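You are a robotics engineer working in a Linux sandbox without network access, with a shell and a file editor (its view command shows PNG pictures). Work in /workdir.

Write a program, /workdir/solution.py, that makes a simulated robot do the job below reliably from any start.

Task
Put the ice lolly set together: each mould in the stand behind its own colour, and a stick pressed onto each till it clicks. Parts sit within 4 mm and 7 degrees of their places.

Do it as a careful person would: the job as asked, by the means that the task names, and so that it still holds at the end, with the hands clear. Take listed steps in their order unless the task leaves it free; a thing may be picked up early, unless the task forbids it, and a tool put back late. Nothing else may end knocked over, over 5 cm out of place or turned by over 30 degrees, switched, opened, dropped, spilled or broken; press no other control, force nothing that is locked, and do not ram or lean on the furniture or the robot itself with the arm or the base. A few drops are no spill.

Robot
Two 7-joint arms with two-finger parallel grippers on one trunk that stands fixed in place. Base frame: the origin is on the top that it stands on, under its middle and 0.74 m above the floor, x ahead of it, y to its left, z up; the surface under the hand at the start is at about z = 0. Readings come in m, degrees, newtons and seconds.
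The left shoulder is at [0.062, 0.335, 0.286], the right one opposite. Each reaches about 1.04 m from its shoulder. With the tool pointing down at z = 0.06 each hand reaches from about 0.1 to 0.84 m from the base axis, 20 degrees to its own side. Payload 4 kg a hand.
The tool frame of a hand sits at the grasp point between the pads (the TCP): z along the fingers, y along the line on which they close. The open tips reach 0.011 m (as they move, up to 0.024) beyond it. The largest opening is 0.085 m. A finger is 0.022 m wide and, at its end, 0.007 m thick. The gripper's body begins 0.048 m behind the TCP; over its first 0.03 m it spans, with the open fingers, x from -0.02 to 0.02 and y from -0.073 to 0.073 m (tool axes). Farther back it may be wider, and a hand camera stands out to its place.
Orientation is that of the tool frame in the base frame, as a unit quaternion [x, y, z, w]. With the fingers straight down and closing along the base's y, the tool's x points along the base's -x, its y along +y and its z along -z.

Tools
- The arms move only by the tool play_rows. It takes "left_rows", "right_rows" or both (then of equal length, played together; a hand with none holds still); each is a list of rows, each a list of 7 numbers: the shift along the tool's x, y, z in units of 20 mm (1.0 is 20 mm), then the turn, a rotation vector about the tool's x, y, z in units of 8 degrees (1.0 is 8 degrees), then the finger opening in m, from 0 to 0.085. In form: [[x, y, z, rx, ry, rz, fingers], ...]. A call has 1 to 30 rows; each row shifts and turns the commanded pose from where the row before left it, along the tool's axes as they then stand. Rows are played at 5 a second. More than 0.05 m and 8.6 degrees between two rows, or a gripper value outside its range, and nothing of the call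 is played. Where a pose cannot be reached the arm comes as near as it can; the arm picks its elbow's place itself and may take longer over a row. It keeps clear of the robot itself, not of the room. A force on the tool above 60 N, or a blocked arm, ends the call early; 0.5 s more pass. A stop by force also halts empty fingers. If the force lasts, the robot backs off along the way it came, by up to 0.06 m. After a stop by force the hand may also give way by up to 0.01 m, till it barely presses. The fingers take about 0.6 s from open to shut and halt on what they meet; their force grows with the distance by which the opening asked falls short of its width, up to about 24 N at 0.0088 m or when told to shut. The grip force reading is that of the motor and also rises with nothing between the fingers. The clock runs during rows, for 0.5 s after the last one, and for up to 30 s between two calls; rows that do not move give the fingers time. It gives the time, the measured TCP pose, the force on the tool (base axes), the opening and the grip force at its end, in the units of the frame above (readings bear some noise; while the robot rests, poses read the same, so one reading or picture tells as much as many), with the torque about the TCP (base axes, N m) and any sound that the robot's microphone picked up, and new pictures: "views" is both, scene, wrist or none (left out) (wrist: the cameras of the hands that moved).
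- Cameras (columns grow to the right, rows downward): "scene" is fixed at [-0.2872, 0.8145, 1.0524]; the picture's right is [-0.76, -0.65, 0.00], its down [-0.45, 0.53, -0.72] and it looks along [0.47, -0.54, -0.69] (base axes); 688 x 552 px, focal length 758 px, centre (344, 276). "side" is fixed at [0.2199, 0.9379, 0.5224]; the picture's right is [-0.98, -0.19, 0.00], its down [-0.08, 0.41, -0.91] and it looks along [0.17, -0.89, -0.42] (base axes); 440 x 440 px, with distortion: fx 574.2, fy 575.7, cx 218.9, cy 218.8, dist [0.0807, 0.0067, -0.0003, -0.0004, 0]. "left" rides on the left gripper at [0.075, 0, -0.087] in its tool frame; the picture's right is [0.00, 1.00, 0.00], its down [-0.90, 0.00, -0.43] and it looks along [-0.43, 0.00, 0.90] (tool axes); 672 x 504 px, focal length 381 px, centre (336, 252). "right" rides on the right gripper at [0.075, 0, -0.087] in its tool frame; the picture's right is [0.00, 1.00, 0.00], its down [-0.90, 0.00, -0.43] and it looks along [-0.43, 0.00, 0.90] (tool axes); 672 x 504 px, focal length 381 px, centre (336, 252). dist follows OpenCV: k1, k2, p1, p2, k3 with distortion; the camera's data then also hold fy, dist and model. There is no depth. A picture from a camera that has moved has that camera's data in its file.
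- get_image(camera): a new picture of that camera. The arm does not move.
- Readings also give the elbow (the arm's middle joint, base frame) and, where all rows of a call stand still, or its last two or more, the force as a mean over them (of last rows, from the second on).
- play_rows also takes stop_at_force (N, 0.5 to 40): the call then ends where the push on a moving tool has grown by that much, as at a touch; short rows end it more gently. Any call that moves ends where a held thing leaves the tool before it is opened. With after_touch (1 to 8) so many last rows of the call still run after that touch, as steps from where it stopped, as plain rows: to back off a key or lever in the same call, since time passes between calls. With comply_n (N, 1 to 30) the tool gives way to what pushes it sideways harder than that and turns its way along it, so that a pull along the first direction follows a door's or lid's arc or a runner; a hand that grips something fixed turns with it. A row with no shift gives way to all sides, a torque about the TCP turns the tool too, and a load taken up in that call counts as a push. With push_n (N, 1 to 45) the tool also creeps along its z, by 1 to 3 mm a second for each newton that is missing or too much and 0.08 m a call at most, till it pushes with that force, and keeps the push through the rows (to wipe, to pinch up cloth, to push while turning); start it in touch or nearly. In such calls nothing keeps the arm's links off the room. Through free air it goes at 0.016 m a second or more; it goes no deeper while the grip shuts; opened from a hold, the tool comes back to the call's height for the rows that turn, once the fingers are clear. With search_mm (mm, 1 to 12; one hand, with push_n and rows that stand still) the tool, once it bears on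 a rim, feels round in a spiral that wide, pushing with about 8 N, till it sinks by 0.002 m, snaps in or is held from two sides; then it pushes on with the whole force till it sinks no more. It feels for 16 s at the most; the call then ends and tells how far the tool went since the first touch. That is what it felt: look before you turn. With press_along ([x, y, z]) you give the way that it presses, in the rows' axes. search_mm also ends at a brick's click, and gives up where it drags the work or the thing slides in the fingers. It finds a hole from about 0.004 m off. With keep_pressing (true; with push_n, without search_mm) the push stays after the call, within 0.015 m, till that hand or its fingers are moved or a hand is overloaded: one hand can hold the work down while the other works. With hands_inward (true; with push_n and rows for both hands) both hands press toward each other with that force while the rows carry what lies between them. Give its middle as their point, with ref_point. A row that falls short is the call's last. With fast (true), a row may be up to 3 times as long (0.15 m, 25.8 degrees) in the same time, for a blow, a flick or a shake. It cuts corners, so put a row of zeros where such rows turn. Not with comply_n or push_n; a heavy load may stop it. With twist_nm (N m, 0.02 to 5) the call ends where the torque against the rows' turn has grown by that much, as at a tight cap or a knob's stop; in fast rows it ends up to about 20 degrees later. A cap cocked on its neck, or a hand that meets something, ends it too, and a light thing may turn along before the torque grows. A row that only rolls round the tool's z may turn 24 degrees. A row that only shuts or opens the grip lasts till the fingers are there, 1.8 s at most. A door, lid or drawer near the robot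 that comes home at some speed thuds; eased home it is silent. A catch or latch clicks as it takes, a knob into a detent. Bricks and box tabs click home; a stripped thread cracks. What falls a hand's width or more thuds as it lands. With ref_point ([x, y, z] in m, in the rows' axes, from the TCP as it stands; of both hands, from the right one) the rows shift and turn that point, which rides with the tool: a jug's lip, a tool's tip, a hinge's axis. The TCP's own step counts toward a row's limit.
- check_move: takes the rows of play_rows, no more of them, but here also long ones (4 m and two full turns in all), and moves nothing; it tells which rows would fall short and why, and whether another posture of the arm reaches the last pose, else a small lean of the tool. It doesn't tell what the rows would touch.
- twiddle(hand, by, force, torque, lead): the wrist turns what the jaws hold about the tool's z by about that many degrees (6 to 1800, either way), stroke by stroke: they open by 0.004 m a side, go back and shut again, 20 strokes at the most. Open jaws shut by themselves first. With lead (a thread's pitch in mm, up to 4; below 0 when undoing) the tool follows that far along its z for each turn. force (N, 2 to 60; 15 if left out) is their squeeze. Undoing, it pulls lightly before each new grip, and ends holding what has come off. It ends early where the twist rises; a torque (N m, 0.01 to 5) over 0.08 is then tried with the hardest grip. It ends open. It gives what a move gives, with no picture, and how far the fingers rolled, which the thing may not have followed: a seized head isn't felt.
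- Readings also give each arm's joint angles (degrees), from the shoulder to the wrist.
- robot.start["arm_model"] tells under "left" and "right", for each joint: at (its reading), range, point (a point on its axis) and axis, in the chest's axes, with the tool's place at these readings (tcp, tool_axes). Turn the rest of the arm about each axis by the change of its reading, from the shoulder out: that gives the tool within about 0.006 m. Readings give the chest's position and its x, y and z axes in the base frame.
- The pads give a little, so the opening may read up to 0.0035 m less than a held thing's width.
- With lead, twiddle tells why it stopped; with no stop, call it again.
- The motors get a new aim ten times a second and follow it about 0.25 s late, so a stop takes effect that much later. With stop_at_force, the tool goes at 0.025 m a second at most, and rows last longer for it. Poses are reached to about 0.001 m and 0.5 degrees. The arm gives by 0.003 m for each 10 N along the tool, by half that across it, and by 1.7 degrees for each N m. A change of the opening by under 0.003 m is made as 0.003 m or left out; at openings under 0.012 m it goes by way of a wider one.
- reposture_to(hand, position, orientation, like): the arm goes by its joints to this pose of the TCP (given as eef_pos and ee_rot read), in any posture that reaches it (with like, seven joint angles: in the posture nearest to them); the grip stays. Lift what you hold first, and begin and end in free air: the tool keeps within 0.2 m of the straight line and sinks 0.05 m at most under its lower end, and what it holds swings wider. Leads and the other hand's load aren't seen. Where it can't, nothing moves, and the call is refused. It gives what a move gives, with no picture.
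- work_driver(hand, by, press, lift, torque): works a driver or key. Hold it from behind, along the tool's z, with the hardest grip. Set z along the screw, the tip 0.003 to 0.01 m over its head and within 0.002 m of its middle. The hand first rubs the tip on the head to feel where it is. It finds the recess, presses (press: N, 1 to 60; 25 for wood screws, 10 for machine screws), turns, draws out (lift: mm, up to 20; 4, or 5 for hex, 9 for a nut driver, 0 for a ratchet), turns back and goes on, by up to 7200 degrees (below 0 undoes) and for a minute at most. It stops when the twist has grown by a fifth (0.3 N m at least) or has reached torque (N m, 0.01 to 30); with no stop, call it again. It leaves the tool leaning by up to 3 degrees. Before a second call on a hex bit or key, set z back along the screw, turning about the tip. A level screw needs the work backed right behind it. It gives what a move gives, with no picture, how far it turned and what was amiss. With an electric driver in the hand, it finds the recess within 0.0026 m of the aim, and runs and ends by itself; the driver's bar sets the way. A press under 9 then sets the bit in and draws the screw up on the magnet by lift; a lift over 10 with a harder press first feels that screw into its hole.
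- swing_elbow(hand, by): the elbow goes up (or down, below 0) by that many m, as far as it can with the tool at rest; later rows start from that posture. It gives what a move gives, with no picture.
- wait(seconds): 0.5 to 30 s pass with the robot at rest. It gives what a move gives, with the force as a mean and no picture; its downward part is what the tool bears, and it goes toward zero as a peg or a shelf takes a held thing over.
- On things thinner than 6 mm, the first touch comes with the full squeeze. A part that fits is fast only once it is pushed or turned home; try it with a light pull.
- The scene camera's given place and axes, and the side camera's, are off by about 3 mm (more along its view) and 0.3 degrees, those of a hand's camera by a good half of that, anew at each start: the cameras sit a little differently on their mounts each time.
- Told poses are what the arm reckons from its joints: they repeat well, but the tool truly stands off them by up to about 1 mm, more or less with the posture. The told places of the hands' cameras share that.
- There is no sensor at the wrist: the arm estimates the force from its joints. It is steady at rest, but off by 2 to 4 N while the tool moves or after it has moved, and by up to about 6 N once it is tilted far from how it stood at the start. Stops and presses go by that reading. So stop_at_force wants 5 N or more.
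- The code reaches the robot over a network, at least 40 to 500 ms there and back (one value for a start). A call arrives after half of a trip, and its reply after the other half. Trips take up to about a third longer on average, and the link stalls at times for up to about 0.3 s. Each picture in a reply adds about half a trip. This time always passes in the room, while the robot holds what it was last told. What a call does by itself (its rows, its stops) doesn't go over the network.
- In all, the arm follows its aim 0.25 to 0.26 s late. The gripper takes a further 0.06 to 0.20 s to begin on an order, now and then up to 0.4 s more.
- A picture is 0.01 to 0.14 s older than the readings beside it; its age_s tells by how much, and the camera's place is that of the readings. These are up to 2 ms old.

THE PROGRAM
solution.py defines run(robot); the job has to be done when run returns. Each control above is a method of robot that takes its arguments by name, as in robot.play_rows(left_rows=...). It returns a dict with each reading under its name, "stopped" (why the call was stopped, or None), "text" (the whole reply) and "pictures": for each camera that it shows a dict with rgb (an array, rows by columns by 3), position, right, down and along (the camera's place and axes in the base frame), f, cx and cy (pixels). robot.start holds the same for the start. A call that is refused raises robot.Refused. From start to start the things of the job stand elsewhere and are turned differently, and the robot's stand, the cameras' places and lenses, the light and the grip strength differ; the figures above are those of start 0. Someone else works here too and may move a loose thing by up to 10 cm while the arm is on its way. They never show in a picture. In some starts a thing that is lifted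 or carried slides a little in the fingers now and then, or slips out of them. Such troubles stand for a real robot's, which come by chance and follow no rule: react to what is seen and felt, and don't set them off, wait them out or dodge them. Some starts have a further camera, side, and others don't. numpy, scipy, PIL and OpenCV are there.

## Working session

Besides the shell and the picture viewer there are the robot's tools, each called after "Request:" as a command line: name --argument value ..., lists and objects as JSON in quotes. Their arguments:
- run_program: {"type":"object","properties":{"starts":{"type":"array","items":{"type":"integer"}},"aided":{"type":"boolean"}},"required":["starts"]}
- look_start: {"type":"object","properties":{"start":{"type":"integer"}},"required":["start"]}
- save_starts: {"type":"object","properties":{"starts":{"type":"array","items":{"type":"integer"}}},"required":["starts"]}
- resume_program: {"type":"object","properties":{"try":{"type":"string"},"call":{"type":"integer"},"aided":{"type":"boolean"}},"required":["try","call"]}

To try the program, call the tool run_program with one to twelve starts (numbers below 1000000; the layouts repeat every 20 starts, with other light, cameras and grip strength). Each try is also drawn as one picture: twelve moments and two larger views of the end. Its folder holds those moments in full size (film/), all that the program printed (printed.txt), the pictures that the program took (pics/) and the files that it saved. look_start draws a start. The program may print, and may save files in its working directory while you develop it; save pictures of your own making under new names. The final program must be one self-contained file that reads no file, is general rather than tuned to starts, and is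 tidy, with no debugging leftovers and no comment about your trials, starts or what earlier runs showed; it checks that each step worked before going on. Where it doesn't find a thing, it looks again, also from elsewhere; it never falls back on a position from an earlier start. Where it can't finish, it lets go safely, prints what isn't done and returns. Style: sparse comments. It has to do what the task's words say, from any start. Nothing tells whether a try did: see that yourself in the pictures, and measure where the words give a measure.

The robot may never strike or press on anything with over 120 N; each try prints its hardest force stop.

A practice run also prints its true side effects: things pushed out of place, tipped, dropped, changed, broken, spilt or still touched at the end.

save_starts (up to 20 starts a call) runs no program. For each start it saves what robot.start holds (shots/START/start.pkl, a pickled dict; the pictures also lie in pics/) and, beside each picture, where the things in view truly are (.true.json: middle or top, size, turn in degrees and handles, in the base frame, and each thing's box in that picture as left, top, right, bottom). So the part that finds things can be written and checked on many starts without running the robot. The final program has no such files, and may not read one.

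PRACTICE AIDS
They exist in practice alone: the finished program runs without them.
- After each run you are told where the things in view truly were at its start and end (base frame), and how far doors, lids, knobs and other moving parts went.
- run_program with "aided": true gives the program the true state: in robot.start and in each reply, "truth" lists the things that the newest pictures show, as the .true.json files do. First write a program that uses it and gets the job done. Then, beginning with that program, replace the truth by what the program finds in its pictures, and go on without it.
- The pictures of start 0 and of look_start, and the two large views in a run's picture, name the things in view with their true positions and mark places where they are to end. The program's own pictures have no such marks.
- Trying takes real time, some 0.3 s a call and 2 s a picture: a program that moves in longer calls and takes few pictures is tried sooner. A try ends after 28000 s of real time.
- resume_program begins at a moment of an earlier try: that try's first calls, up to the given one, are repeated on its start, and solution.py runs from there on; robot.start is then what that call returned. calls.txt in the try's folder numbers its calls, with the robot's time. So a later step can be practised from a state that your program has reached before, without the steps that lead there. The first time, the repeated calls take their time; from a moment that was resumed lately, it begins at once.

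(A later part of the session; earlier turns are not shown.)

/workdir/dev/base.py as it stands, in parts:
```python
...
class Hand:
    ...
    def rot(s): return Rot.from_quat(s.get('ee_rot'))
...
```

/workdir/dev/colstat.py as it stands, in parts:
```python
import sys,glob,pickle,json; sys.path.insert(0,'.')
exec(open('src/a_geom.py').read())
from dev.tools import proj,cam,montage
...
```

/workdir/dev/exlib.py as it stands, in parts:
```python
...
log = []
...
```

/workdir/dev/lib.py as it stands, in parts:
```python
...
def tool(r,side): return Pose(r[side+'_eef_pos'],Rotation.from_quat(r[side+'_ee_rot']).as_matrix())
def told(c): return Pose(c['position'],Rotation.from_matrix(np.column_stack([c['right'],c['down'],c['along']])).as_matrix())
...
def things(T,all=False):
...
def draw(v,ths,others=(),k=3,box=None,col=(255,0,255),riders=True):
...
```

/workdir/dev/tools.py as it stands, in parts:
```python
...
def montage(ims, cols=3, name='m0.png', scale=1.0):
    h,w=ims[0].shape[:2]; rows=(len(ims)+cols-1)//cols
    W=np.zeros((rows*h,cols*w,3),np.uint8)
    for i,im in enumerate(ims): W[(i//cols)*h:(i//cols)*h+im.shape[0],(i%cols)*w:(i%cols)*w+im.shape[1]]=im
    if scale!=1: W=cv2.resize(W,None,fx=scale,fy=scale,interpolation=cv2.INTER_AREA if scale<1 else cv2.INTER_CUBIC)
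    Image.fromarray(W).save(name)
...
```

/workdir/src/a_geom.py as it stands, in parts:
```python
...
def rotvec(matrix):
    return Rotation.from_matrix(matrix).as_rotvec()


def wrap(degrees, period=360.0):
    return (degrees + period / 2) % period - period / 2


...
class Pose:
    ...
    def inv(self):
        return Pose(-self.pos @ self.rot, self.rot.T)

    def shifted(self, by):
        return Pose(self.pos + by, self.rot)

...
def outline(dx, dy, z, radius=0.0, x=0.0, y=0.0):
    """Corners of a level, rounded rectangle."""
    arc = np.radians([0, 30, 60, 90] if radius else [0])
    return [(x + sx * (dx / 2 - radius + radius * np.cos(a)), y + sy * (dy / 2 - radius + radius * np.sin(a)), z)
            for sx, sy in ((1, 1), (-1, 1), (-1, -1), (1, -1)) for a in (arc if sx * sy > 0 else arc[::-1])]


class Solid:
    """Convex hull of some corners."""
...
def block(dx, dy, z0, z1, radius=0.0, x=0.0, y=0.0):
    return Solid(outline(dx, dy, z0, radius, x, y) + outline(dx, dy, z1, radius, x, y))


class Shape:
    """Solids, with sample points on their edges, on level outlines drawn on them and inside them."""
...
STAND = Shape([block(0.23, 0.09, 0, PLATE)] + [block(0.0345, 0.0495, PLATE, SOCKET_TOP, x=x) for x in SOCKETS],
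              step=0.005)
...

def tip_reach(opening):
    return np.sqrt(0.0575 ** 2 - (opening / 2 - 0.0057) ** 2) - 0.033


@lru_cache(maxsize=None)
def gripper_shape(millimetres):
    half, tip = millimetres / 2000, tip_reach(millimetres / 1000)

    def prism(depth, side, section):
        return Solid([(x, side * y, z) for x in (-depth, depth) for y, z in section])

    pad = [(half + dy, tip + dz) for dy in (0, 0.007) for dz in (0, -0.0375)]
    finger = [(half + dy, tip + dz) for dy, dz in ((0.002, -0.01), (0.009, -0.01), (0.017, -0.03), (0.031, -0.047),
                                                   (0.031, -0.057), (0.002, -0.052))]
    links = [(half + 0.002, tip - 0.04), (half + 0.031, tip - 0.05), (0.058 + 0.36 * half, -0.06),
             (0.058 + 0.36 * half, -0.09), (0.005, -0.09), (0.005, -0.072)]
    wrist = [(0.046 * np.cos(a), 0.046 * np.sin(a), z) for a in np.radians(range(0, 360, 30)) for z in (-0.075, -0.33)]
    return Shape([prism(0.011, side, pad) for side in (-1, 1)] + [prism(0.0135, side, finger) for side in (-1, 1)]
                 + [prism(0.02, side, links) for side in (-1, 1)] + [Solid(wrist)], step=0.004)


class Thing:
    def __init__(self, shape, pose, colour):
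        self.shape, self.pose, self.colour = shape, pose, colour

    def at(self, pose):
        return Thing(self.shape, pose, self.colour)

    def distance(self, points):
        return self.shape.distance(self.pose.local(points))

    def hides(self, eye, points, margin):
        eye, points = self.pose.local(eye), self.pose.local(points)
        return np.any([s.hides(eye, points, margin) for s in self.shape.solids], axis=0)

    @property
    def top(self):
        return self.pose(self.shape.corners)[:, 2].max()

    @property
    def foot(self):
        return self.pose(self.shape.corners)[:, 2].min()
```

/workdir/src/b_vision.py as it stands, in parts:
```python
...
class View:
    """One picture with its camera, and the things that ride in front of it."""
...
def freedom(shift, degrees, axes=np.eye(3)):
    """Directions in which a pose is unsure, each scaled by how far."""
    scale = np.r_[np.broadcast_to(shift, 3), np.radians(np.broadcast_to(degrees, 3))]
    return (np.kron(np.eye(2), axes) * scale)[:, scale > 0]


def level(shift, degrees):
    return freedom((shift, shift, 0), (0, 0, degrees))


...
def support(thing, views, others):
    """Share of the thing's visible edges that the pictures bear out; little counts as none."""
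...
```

View /workdir/m0.png

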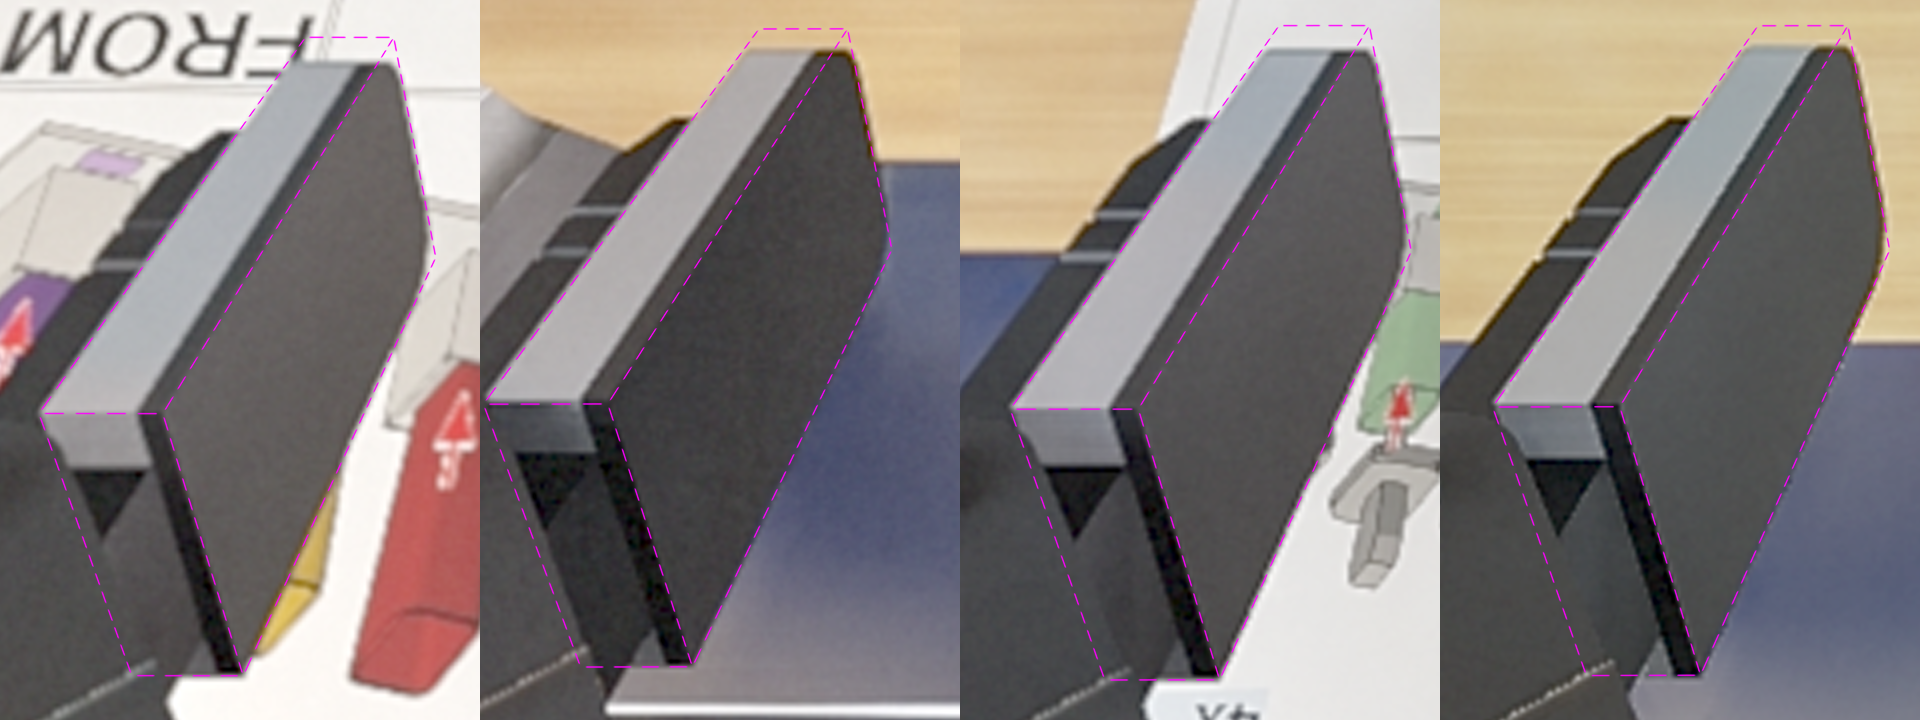

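```bash
cd /workdir; cat > dev/t2.py <<'E'
exec(open('dev/lib.py').read())
acc=[]; mounts=[]
for s in range(20):
    d=pickle.load(open(f'shots/{s}/start.pkl','rb'))
    for side in ('left','right'):
        m=tool(d,side).inv()@told(d['pictures'][side]); mounts.append([*m.pos*1000,*np.degrees(rotvec(m.rot@np.array([[0,-.9031,-.4295],[1,0,0],[0,-.4295,.9031]]).T))])
        am=d['arm_model'][side]
        acc.append(View(d['pictures'][side],m,[]))
mounts=np.array(mounts); print(mounts.mean(0),mounts.std(0))
def pads(hx,z0,z1,th,rub,rad,half=0.04265):
    sec=[(sx*(hx-rad+rad*np.cos(a)),z1-rad+rad*np.sin(a)) for sx in(-1,1) for a in np.radians([0,30,60,90])]+[(-hx,z0),(hx,z0)]
    return Shape([Solid([(x,s*(half+y),z) for x,z in sec for y in ys]) for s in(-1,1) for ys in ((0,rub),(rub,th))],step=0.0015)
def ev(p,starts=100,sp=0.005,init=None):
    sh=pads(*p); out=[]
    for i,v in enumerate(acc):
        t=fit(Thing(sh,Pose(init[i] if init is not None else (0,0,0)),'black'),[v],[],freedom(sp,0),starts); out.append([*t.pose.pos,support(t,[v],[])])
    return np.array(out)
p=[0.011,-0.0268,0.009,0.0067,0.0013,0.003]
o=ev(p); print(o.mean(0),o.std(0))
for it in range(3):
  for j in (0,2,3,4,5):
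    best=None
    for d in (-.0008,-.0004,0,.0004,.0008) if it==0 else (-.0002,0,.0002):
        q=list(p); q[j]+=d; oo=ev(q,5,0.001,o[:,:3])
        if best is None or oo[:,3].mean()>best[0]: best=(oo[:,3].mean(),q,oo)
    _,p,o=best
  print(np.round(p,5),o.mean(0),o.std(0))
print(np.corrcoef(o[:,:3].T,mounts[:,:3].T)[:3,3:].diagonal())
sh=pads(*p)
ims=[]
for i in (0,3,8,13):
    v=acc[i]; v.rgb=255*(v.rgb/255)**0.5
    ims.append(draw(v,[Thing(sh,Pose(o[i,:3]),'black')],k=3,box=(95,295,215,475)))
montage(ims,4)
E
time python3 dev/t2.py
```

```text
[ 75.1498   0.0204 -87.7824  -0.0146  -0.0601  -0.0058] [0.4596 0.4719 0.3225 0.0559 0.0668 0.067 ]
[ 0.0006 -0.0001 -0.0001  0.4638] [0.0012 0.0013 0.0018 0.0177]
[ 0.011  -0.0268  0.0098  0.0063  0.0013  0.0038] [ 0.0008 -0.0001 -0.0002  0.4908] [0.0012 0.0013 0.0018 0.0212]
[ 0.011  -0.0268  0.01    0.0065  0.0015  0.004 ] [ 0.0005 -0.0001  0.      0.5105] [0.0012 0.0013 0.0018 0.0243]
[ 0.011  -0.0268  0.01    0.0067  0.0015  0.0042] [ 0.0005 -0.0001  0.0001  0.5135] [0.0012 0.0013 0.0018 0.0201]
[0.4871 0.6038 0.0787]
real	0m44.131s
user	0m42.556s
sys	0m1.073s
```

View /workdir/m0.png

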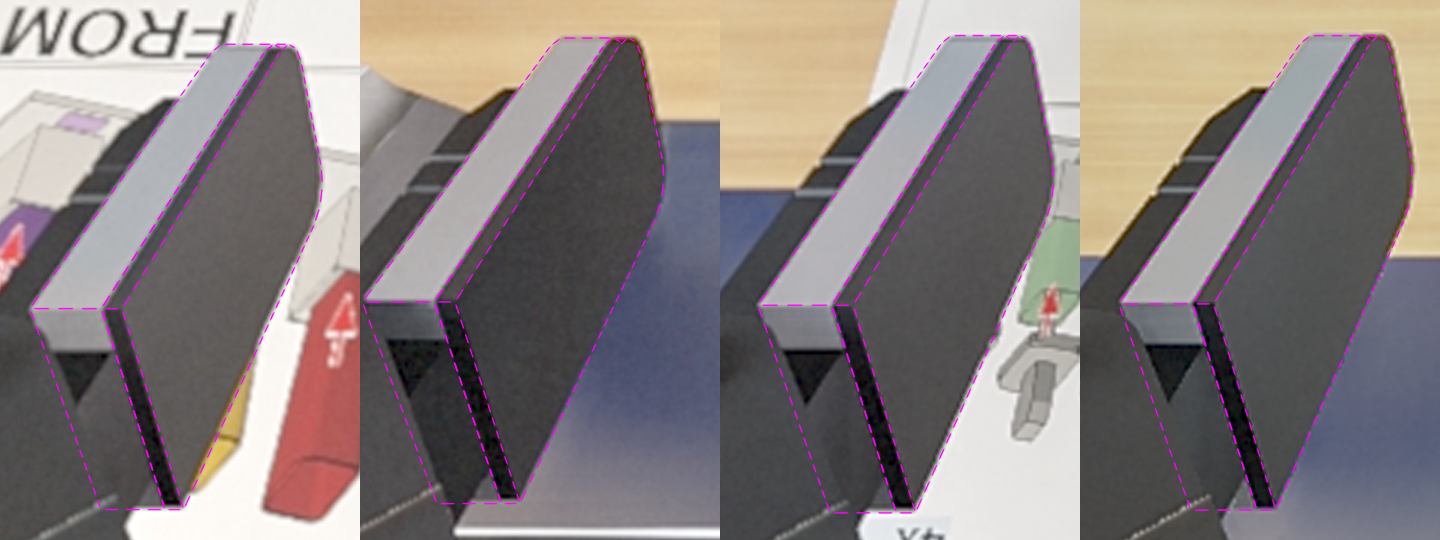

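```bash
cd /workdir; python3 - <<'E'
s=open('src/a_geom.py').read()
i=s.index('def tip_reach'); j=s.index('class Thing')
s=s[:i]+'''def tip_reach(opening):
    return np.sqrt(0.0575 ** 2 - (opening / 2 - 0.0057) ** 2) - 0.0339


def pad_solids(opening, inner, outer):
    tip = tip_reach(opening)
    face = [(x, z) for x, z, _ in outline(0.022, 0.0368, 0, 0.0042, y=tip - 0.0184) if z > tip - 0.01]
    face += [(-0.011, tip - 0.0368), (0.011, tip - 0.0368)]
    return [Solid([(x, side * (opening / 2 + y), z) for x, z in face for y in (inner, outer)]) for side in (-1, 1)]


@lru_cache(maxsize=None)
def gripper_shape(millimetres):
    opening = millimetres / 1000
    half, tip = opening / 2, tip_reach(opening)

    def both(depth, section, x=0.0):
        return [Solid([(x + dx, side * y, z) for dx in (-depth, depth) for y, z in section]) for side in (-1, 1)]

    def finger(*section):
        return [(half + dy, tip + dz) for dy, dz in section]

    wrist = [(0.046 * np.cos(a), 0.046 * np.sin(a), z) for a in np.radians(range(0, 360, 30)) for z in (-0.085, -0.33)]
    return Shape(pad_solids(opening, 0, 0.007)
                 + both(0.0075, finger((0.007, -0.004), (0.0105, -0.006), (0.0145, -0.018), (0.015, -0.04), (0.002, -0.04)))
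                 + both(0.0185, finger((0.0015, -0.042), (0.007, -0.037), (0.014, -0.041)) + [(0.021, -0.08), (0.005, -0.08)])
                 + both(0.0135, finger((0.01, -0.042), (0.029, -0.046), (0.032, -0.053))
                        + [(0.069 + 0.1 * half, -0.058 - 0.7 * half), (0.06, -0.09), (0.01, -0.09)])
                 + [block(0.075, 0.075, -0.09, -0.063, 0.03), Solid(wrist)], step=0.004)


'''+s[j:]
open('src/a_geom.py','w').write(s)
E
cat >> dev/lib.py <<'E'
NOM=Pose((0.0751,0,-0.0878),Rotation.from_matrix([[0,-.9031,-.4295],[1,0,0],[0,-.4295,.9031]]).as_matrix())
PADS=Shape(pad_solids(0.0853,0,0.0015)+pad_solids(0.0853,0.0015,0.0067),step=0.0015)
def calib(c):
    t=fit(Thing(PADS,Pose(),'black'),[View(c,NOM,[])],[],freedom(0.005,0)); return NOM.shifted(-t.pose.pos)
def load(f,mode='cam'):
    L=pickle.load(open(f,'rb')); M={}; out=[]
    for n,side,g,r in L:
        if side not in('left','right'): continue
        c=cam(g)
        if side not in M: M[side]=calib(c)
        tp=told(c)@NOM.inv() if mode=='cam' else tool(r,side)
        v=View(c,tp@M[side],[Thing(gripper_shape(round(r[side+'_width']*1000)),tp,'black')])
        v.tool,v.name,v.side,v.truth,v.r=tp,n,side,g['truth'],r
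        out.append(v)
    return out
E
cat > dev/t3.py <<'E'
exec(open('dev/lib.py').read())
for run in ('005_start0','005_start5','005_start6'):
  for mode in('cam','tcp'):
    V=load(f'runs/{run}/log.pkl',mode); res=[]
    for v in V:
        if v.name.startswith(('over','mouth','placed','end')):
            T=things(v.truth); S=[t for t in T if t.shape is STAND][0]; O=[t for t in T if t is not S]
            t=fit(S,[v],O,level(0.006,3)); res.append([*(t.pose.pos-S.pose.pos)[:2]*1000,wrap(t.pose.yaw-S.pose.yaw),support(t,[v],O),v.side=='left'])
    res=np.array(res)
    for l in(1,0): print(run,mode,l,res[res[:,4]==l].mean(0)[:4].round(2),res[res[:,4]==l].std(0)[:4].round(2))
V=load('runs/005_start5/log.pkl'); ims=[]
for n in('mouth_purple','hover_s1','over_s3','hover_red'):
    v=[v for v in V if v.name==n][0]; T=things(v.truth,True)
    T=[fit(t,[v],[o for o in T if o is not t],level(0.004,4)) for t in T]
    ims.append(draw(v,T,k=2,box=(110,60,560,440))); 
    ims[-1]=np.where(draw(v,v.riders,k=2,box=(110,60,560,440),col=(0,255,0),riders=False)==[0,255,0],[0,255,0],ims[-1]).astype(np.uint8)
montage(ims,2)
E
time python3 dev/t3.py
```

```text
005_start0 cam 1 [-1.38 -0.04 -0.41  0.51] [0.2  0.14 0.04 0.05]
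005_start0 cam 0 [-0.04 -1.83 -0.32  0.52] [0.55 0.28 0.02 0.03]
005_start0 tcp 1 [-0.95  0.27 -0.35  0.48] [0.14 0.25 0.05 0.06]
005_start0 tcp 0 [-0.14 -0.12 -0.26  0.52] [0.57 0.45 0.04 0.02]
005_start5 cam 1 [ 0.12 -0.23  0.48  0.59] [0.34 0.29 0.05 0.05]
005_start5 cam 0 [-0.21 -1.18  0.34  0.56] [0.15 0.22 0.05 0.01]
005_start5 tcp 1 [ 0.34 -0.55  0.33  0.57] [0.39 0.41 0.06 0.05]
005_start5 tcp 0 [-0.06 -0.21  0.21  0.56] [0.21 0.29 0.08 0.01]
005_start6 cam 1 [0.09 0.95 0.36 0.59] [0.29 0.21 0.04 0.04]
005_start6 cam 0 [0.69 0.84 0.23 0.54] [0.14 0.51 0.05 0.03]
005_start6 tcp 1 [-0.39 -0.37  0.44  0.57] [0.26 0.4  0.06 0.04]
005_start6 tcp 0 [0.14 0.54 0.35 0.55] [0.31 0.42 0.07 0.03]
real	0m14.603s
user	0m13.436s
sys	0m1.362s
```

View /workdir/m0.png

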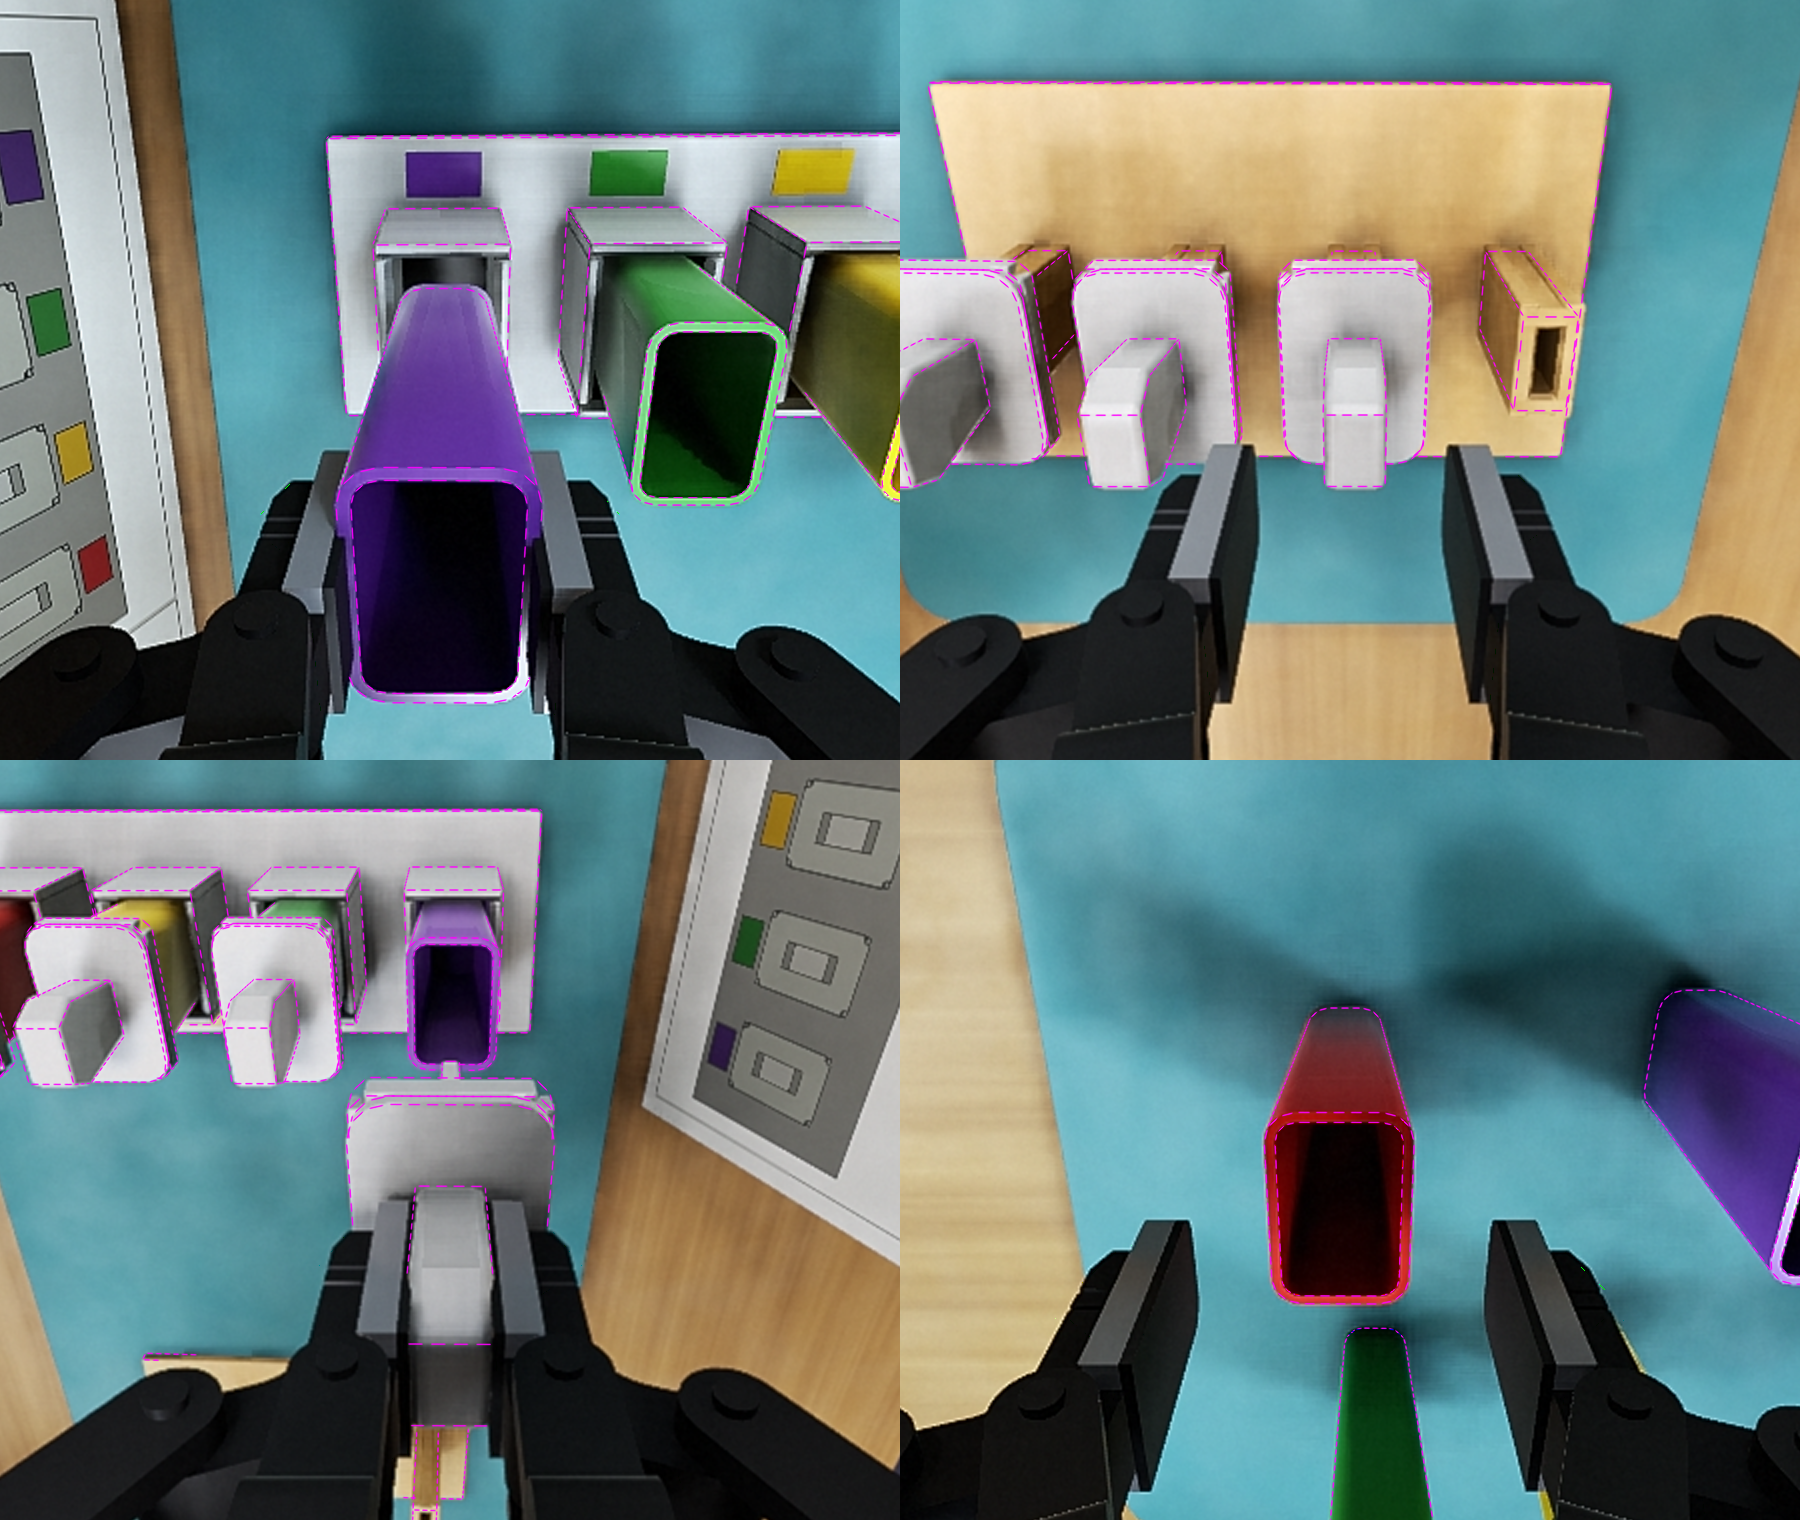

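```bash
cd /workdir && ls -la . src dev runs
```

```text
.:
total 7924
drwxr-xr-x  8 agent agent    4096 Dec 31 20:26 .
drwxr-xr-x 22 root  root     4096 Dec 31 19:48 ..
drwxr-xr-x  2 agent agent    4096 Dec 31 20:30 dev
-rw-r--r--  1 agent agent 2463854 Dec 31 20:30 m0.png
-rw-r--r--  1 agent agent 1869677 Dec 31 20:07 m1.png
-rw-r--r--  1 agent agent 3721776 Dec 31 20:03 m2.png
drwxr-xr-x  2 agent agent    4096 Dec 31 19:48 pics
drwxr-xr-x 11 agent agent    4096 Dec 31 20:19 runs
drwxr-xr-x 22 agent agent    4096 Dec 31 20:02 shots
-rw-r--r--  1 agent agent    8845 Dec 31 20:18 solution.py
drwxr-xr-x  2 agent agent    4096 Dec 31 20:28 src
drwxr-xr-x  3 agent agent    4096 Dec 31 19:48 start0
-rw-r--r--  1 agent agent     664 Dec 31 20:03 summ.py

dev:
total 64
drwxr-xr-x 2 agent agent 4096 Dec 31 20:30 .
drwxr-xr-x 8 agent agent 4096 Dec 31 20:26 ..
-rw-r--r-- 1 agent agent 2553 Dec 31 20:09 base.py
-rw-r--r-- 1 agent agent 2415 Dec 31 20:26 colstat.py
-rw-r--r-- 1 agent agent 1084 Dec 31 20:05 ex1.py
-rw-r--r-- 1 agent agent 4775 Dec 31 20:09 ex2.py
-rw-r--r-- 1 agent agent 2526 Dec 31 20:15 ex3.py
-rw-r--r-- 1 agent agent 5424 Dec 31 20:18 ex4.py
-rw-r--r-- 1 agent agent  868 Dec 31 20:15 exlib.py
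-rw-r--r-- 1 agent agent 2862 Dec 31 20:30 lib.py
-rw-r--r-- 1 agent agent  825 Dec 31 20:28 t1.py
-rw-r--r-- 1 agent agent 1687 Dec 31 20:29 t2.py
-rw-r--r-- 1 agent agent 1068 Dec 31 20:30 t3.py
-rw-r--r-- 1 agent agent 2068 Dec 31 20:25 tools.py

runs:
total 44
drwxr-xr-x 11 agent agent 4096 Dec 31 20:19 .
drwxr-xr-x  8 agent agent 4096 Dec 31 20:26 ..
drwxr-xr-x  4 agent agent 4096 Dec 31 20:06 002_start4
drwxr-xr-x  4 agent agent 4096 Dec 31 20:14 003_start4
drwxr-xr-x  4 agent agent 4096 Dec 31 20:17 004_start4
drwxr-xr-x  4 agent agent 4096 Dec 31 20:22 005_start0
drwxr-xr-x  4 agent agent 4096 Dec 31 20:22 005_start1
drwxr-xr-x  4 agent agent 4096 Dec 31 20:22 005_start2
drwxr-xr-x  4 agent agent 4096 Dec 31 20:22 005_start3
drwxr-xr-x  4 agent agent 4096 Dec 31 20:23 005_start5
drwxr-xr-x  4 agent agent 4096 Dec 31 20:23 005_start6

src:
total 28
drwxr-xr-x 2 agent agent 4096 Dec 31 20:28 .
drwxr-xr-x 8 agent agent 4096 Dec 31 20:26 ..
-rw-r--r-- 1 agent agent 9326 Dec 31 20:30 a_geom.py
-rw-r--r-- 1 agent agent 7953 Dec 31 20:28 b_vision.py
```

```bash
cd /workdir && cat src/a_geom.py
```

```text
"""Puts an ice lolly set together: moulds into the stand by colour, then a stick pressed onto each."""
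import itertools
from functools import lru_cache

import cv2
import numpy as np
from scipy.spatial import ConvexHull
from scipy.spatial.transform import Rotation

UP = np.array([0.0, 0.0, 1.0])
DOWN = np.diag([-1.0, 1.0, -1.0])
COLOURS = ('red', 'yellow', 'green', 'purple')


# ---------------------------------------------------------------- geometry

def turn(axis, degrees):
    return Rotation.from_euler(axis, degrees, degrees=True).as_matrix()


def spin(vector):
    return Rotation.from_rotvec(vector).as_matrix()


def rotvec(matrix):
    return Rotation.from_matrix(matrix).as_rotvec()


def wrap(degrees, period=360.0):
    return (degrees + period / 2) % period - period / 2


def norm(v):
    return np.linalg.norm(v, axis=-1)


def unit(v):
    return v / np.maximum(norm(v), 1e-12)[..., None]


def ramp(value, low, high):
    return np.clip((value - low) / (high - low), 0, 1)


def grid(*axes):
    return np.stack(np.meshgrid(*axes, indexing='ij'), -1).reshape(-1, len(axes))


class Pose:
    def __init__(self, pos=(0, 0, 0), rot=np.eye(3)):
        self.pos, self.rot = np.array(pos, float), np.array(rot, float)

    def __matmul__(self, other):
        return Pose(self.rot @ other.pos + self.pos, self.rot @ other.rot)

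    def __call__(self, points):
        return np.asarray(points) @ self.rot.T + self.pos

    def local(self, points):
        return (np.asarray(points) - self.pos) @ self.rot

    def inv(self):
        return Pose(-self.pos @ self.rot, self.rot.T)

    def shifted(self, by):
        return Pose(self.pos + by, self.rot)

    def raised(self, by):
        return self.shifted(by * UP)

    @property
    def yaw(self):
        return np.degrees(np.arctan2(self.rot[1, 0] - self.rot[0, 1], self.rot[0, 0] + self.rot[1, 1]))

    @property
    def tilt(self):
        return np.degrees(np.arccos(np.clip(self.rot[2, 2], -1, 1)))


HALF_TURN = Pose(rot=turn('z', 180))


def outline(dx, dy, z, radius=0.0, x=0.0, y=0.0):
    """Corners of a level, rounded rectangle."""
    arc = np.radians([0, 30, 60, 90] if radius else [0])
    return [(x + sx * (dx / 2 - radius + radius * np.cos(a)), y + sy * (dy / 2 - radius + radius * np.sin(a)), z)
            for sx, sy in ((1, 1), (-1, 1), (-1, -1), (1, -1)) for a in (arc if sx * sy > 0 else arc[::-1])]


class Solid:
    """Convex hull of some corners."""

    def __init__(self, corners):
        corners = np.array(corners, float)
        self.hull = ConvexHull(corners)
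        self.corners = corners[self.hull.vertices]
        planes = np.unique(self.hull.equations.round(6), axis=0)
        self.normals, self.offsets = planes[:, :3], planes[:, 3]
        self.centre = (corners.min(0) + corners.max(0)) / 2
        self.radius = norm(corners - self.centre).max()

    def distance(self, points):
        return (points @ self.normals.T + self.offsets).max(-1)

    def hides(self, eye, points, margin):
        """Whether the lines of sight pass through the solid, grown by the margin."""
        rays = points - eye
        hidden = np.zeros(len(points), bool)
        near = norm(np.cross(unit(rays), self.centre - eye)) < self.radius + 2 * abs(margin)
        if near.any():
            outside = self.normals @ eye + self.offsets - margin
            slope = rays[near] @ self.normals.T
            reach = -outside / np.where(np.abs(slope) < 1e-12, 1e-12, slope)
            enter = np.where(slope <= -1e-12, reach, 0).max(1)
            hidden[near] = enter < np.where(slope > -1e-12, reach, 1).min(1).clip(max=1)
        return hidden

    def edges(self):
        hull = self.hull
        for i, corners in enumerate(hull.simplices):
            for k, j in enumerate(hull.neighbors[i]):
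                first, second = hull.equations[i, :3], hull.equations[j, :3]
                if j > i and first @ second < 0.9999:
                    yield *hull.points[np.delete(corners, k)], first, second

    def skin(self, step):
        points = []
        for a, b, c in self.hull.points[self.hull.simplices]:
            n = int(max(norm(b - a), norm(c - a), norm(c - b)) / step * 1.5) + 1
            w = grid(np.arange(n + 1), np.arange(n + 1))
            points.append(a + w[w.sum(1) <= n] / n @ np.array([b - a, c - a]))
        points = np.vstack([self.corners, *points])
        kept = np.unique(np.floor(points / step), axis=0, return_index=True)[1]
        return points[np.union1d(kept, np.arange(len(self.corners)))]


def block(dx, dy, z0, z1, radius=0.0, x=0.0, y=0.0):
    return Solid(outline(dx, dy, z0, radius, x, y) + outline(dx, dy, z1, radius, x, y))


class Shape:
    """Solids, with sample points on their edges, on level outlines drawn on them and inside them."""

    def __init__(self, solids, drawn=(), step=0.003):
        self.solids = solids
        self.corners = np.vstack([s.corners for s in solids])
        self.radius = norm(self.corners).max()
        edges = [(*edge, False) for solid in solids for edge in solid.edges()]
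        for loop in map(np.array, drawn):
            edges += [(a, b, UP, UP, True) for a, b in zip(loop, np.roll(loop, -1, 0))]
        rows = []
        for a, b, first, second, is_drawn in edges:
            n = max(1, round(norm(b - a) / step))
            sharp = is_drawn or first @ second < 0.6
            rows += [(*(a + (b - a) * (i + 0.5) / n), *(b - a) / n, *first, *second, sharp) for i in range(n)]
        rows = np.array(rows)
        self.points, self.spans, self.first, self.second = np.split(rows[:, :12], 4, axis=1)
        self.sharp = rows[:, 12] > 0
        self.skin = np.vstack([s.skin(2 * step) for s in solids])
        self.core = np.vstack([s.centre + (s.skin(3 * step) - s.centre) * 0.8 for s in solids])

    def distance(self, points):
        return np.min([s.distance(points) for s in self.solids], axis=0)


# Parts have their origin in their middle, z up, x across their narrow side; furniture has it on its foot.
RIM = 0.044
MOULD = Shape([Solid(outline(0.028, 0.043, RIM, 0.006) + outline(0.0216, 0.0366, -0.041, 0.006)
                     + outline(0.019, 0.034, -0.044, 0.005))], [outline(0.024, 0.039, RIM, 0.004)])
CAP = 0.013
STICK = Shape([
    block(0.0346, 0.0496, CAP - 0.003, CAP, 0.007),
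    Solid([(x * sx, y * sy, z) for x, y in ((0.0173, 0.022), (0.0145, 0.0248))
           for sx in (-1, 1) for sy in (-1, 1) for z in (CAP - 0.01, CAP - 0.003)]),
    Solid(outline(0.012, 0.018, CAP) + outline(0.012, 0.024, 0.04) + outline(0.012, 0.016, 0.049)),
    Solid(outline(0.004, 0.016, CAP - 0.003) + outline(0.004, 0.016, -0.041) + outline(0.004, 0.006, -0.049))])
SOCKETS = (np.arange(4) - 1.5) * 0.0544
PLATE, SOCKET_TOP, TAB_Y = 0.005, 0.046, -0.0345
STAND = Shape([block(0.23, 0.09, 0, PLATE)] + [block(0.0345, 0.0495, PLATE, SOCKET_TOP, x=x) for x in SOCKETS],
              step=0.005)
TUBES = (np.arange(4) - 1.5) * 0.0467
REST = Shape([block(0.12, 0.19, 0, 0.005)] + [block(0.025, 0.013, 0.005, 0.062, y=y) for y in TUBES], step=0.005)
BOARD = Shape([block(0.3, 0.8, 0, 0.008, 0.02)], step=0.02)


def tip_reach(opening):
    return np.sqrt(0.0575 ** 2 - (opening / 2 - 0.0057) ** 2) - 0.0339


def pad_solids(opening, inner, outer):
    tip = tip_reach(opening)
    face = [(x, z) for x, z, _ in outline(0.022, 0.0368, 0, 0.0042, y=tip - 0.0184) if z > tip - 0.01]
    face += [(-0.011, tip - 0.0368), (0.011, tip - 0.0368)]
    return [Solid([(x, side * (opening / 2 + y), z) for x, z in face for y in (inner, outer)]) for side in (-1, 1)]


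@lru_cache(maxsize=None)
def gripper_shape(millimetres):
    opening = millimetres / 1000
    half, tip = opening / 2, tip_reach(opening)

    def both(depth, section, x=0.0):
        return [Solid([(x + dx, side * y, z) for dx in (-depth, depth) for y, z in section]) for side in (-1, 1)]

    def finger(*section):
        return [(half + dy, tip + dz) for dy, dz in section]

    wrist = [(0.046 * np.cos(a), 0.046 * np.sin(a), z) for a in np.radians(range(0, 360, 30)) for z in (-0.085, -0.33)]
    return Shape(pad_solids(opening, 0, 0.007)
                 + both(0.0075, finger((0.007, -0.004), (0.0105, -0.006), (0.0145, -0.018), (0.015, -0.04), (0.002, -0.04)))
                 + both(0.0185, finger((0.0015, -0.042), (0.007, -0.037), (0.014, -0.041)) + [(0.021, -0.08), (0.005, -0.08)])
                 + both(0.0135, finger((0.01, -0.042), (0.029, -0.046), (0.032, -0.053))
                        + [(0.069 + 0.1 * half, -0.058 - 0.7 * half), (0.06, -0.09), (0.01, -0.09)])
                 + [block(0.075, 0.075, -0.09, -0.063, 0.03), Solid(wrist)], step=0.004)


class Thing:
    def __init__(self, shape, pose, colour):
        self.shape, self.pose, self.colour = shape, pose, colour

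    def at(self, pose):
        return Thing(self.shape, pose, self.colour)

    def distance(self, points):
        return self.shape.distance(self.pose.local(points))

    def hides(self, eye, points, margin):
        eye, points = self.pose.local(eye), self.pose.local(points)
        return np.any([s.hides(eye, points, margin) for s in self.shape.solids], axis=0)

    @property
    def top(self):
        return self.pose(self.shape.corners)[:, 2].max()

    @property
    def foot(self):
        return self.pose(self.shape.corners)[:, 2].min()
```

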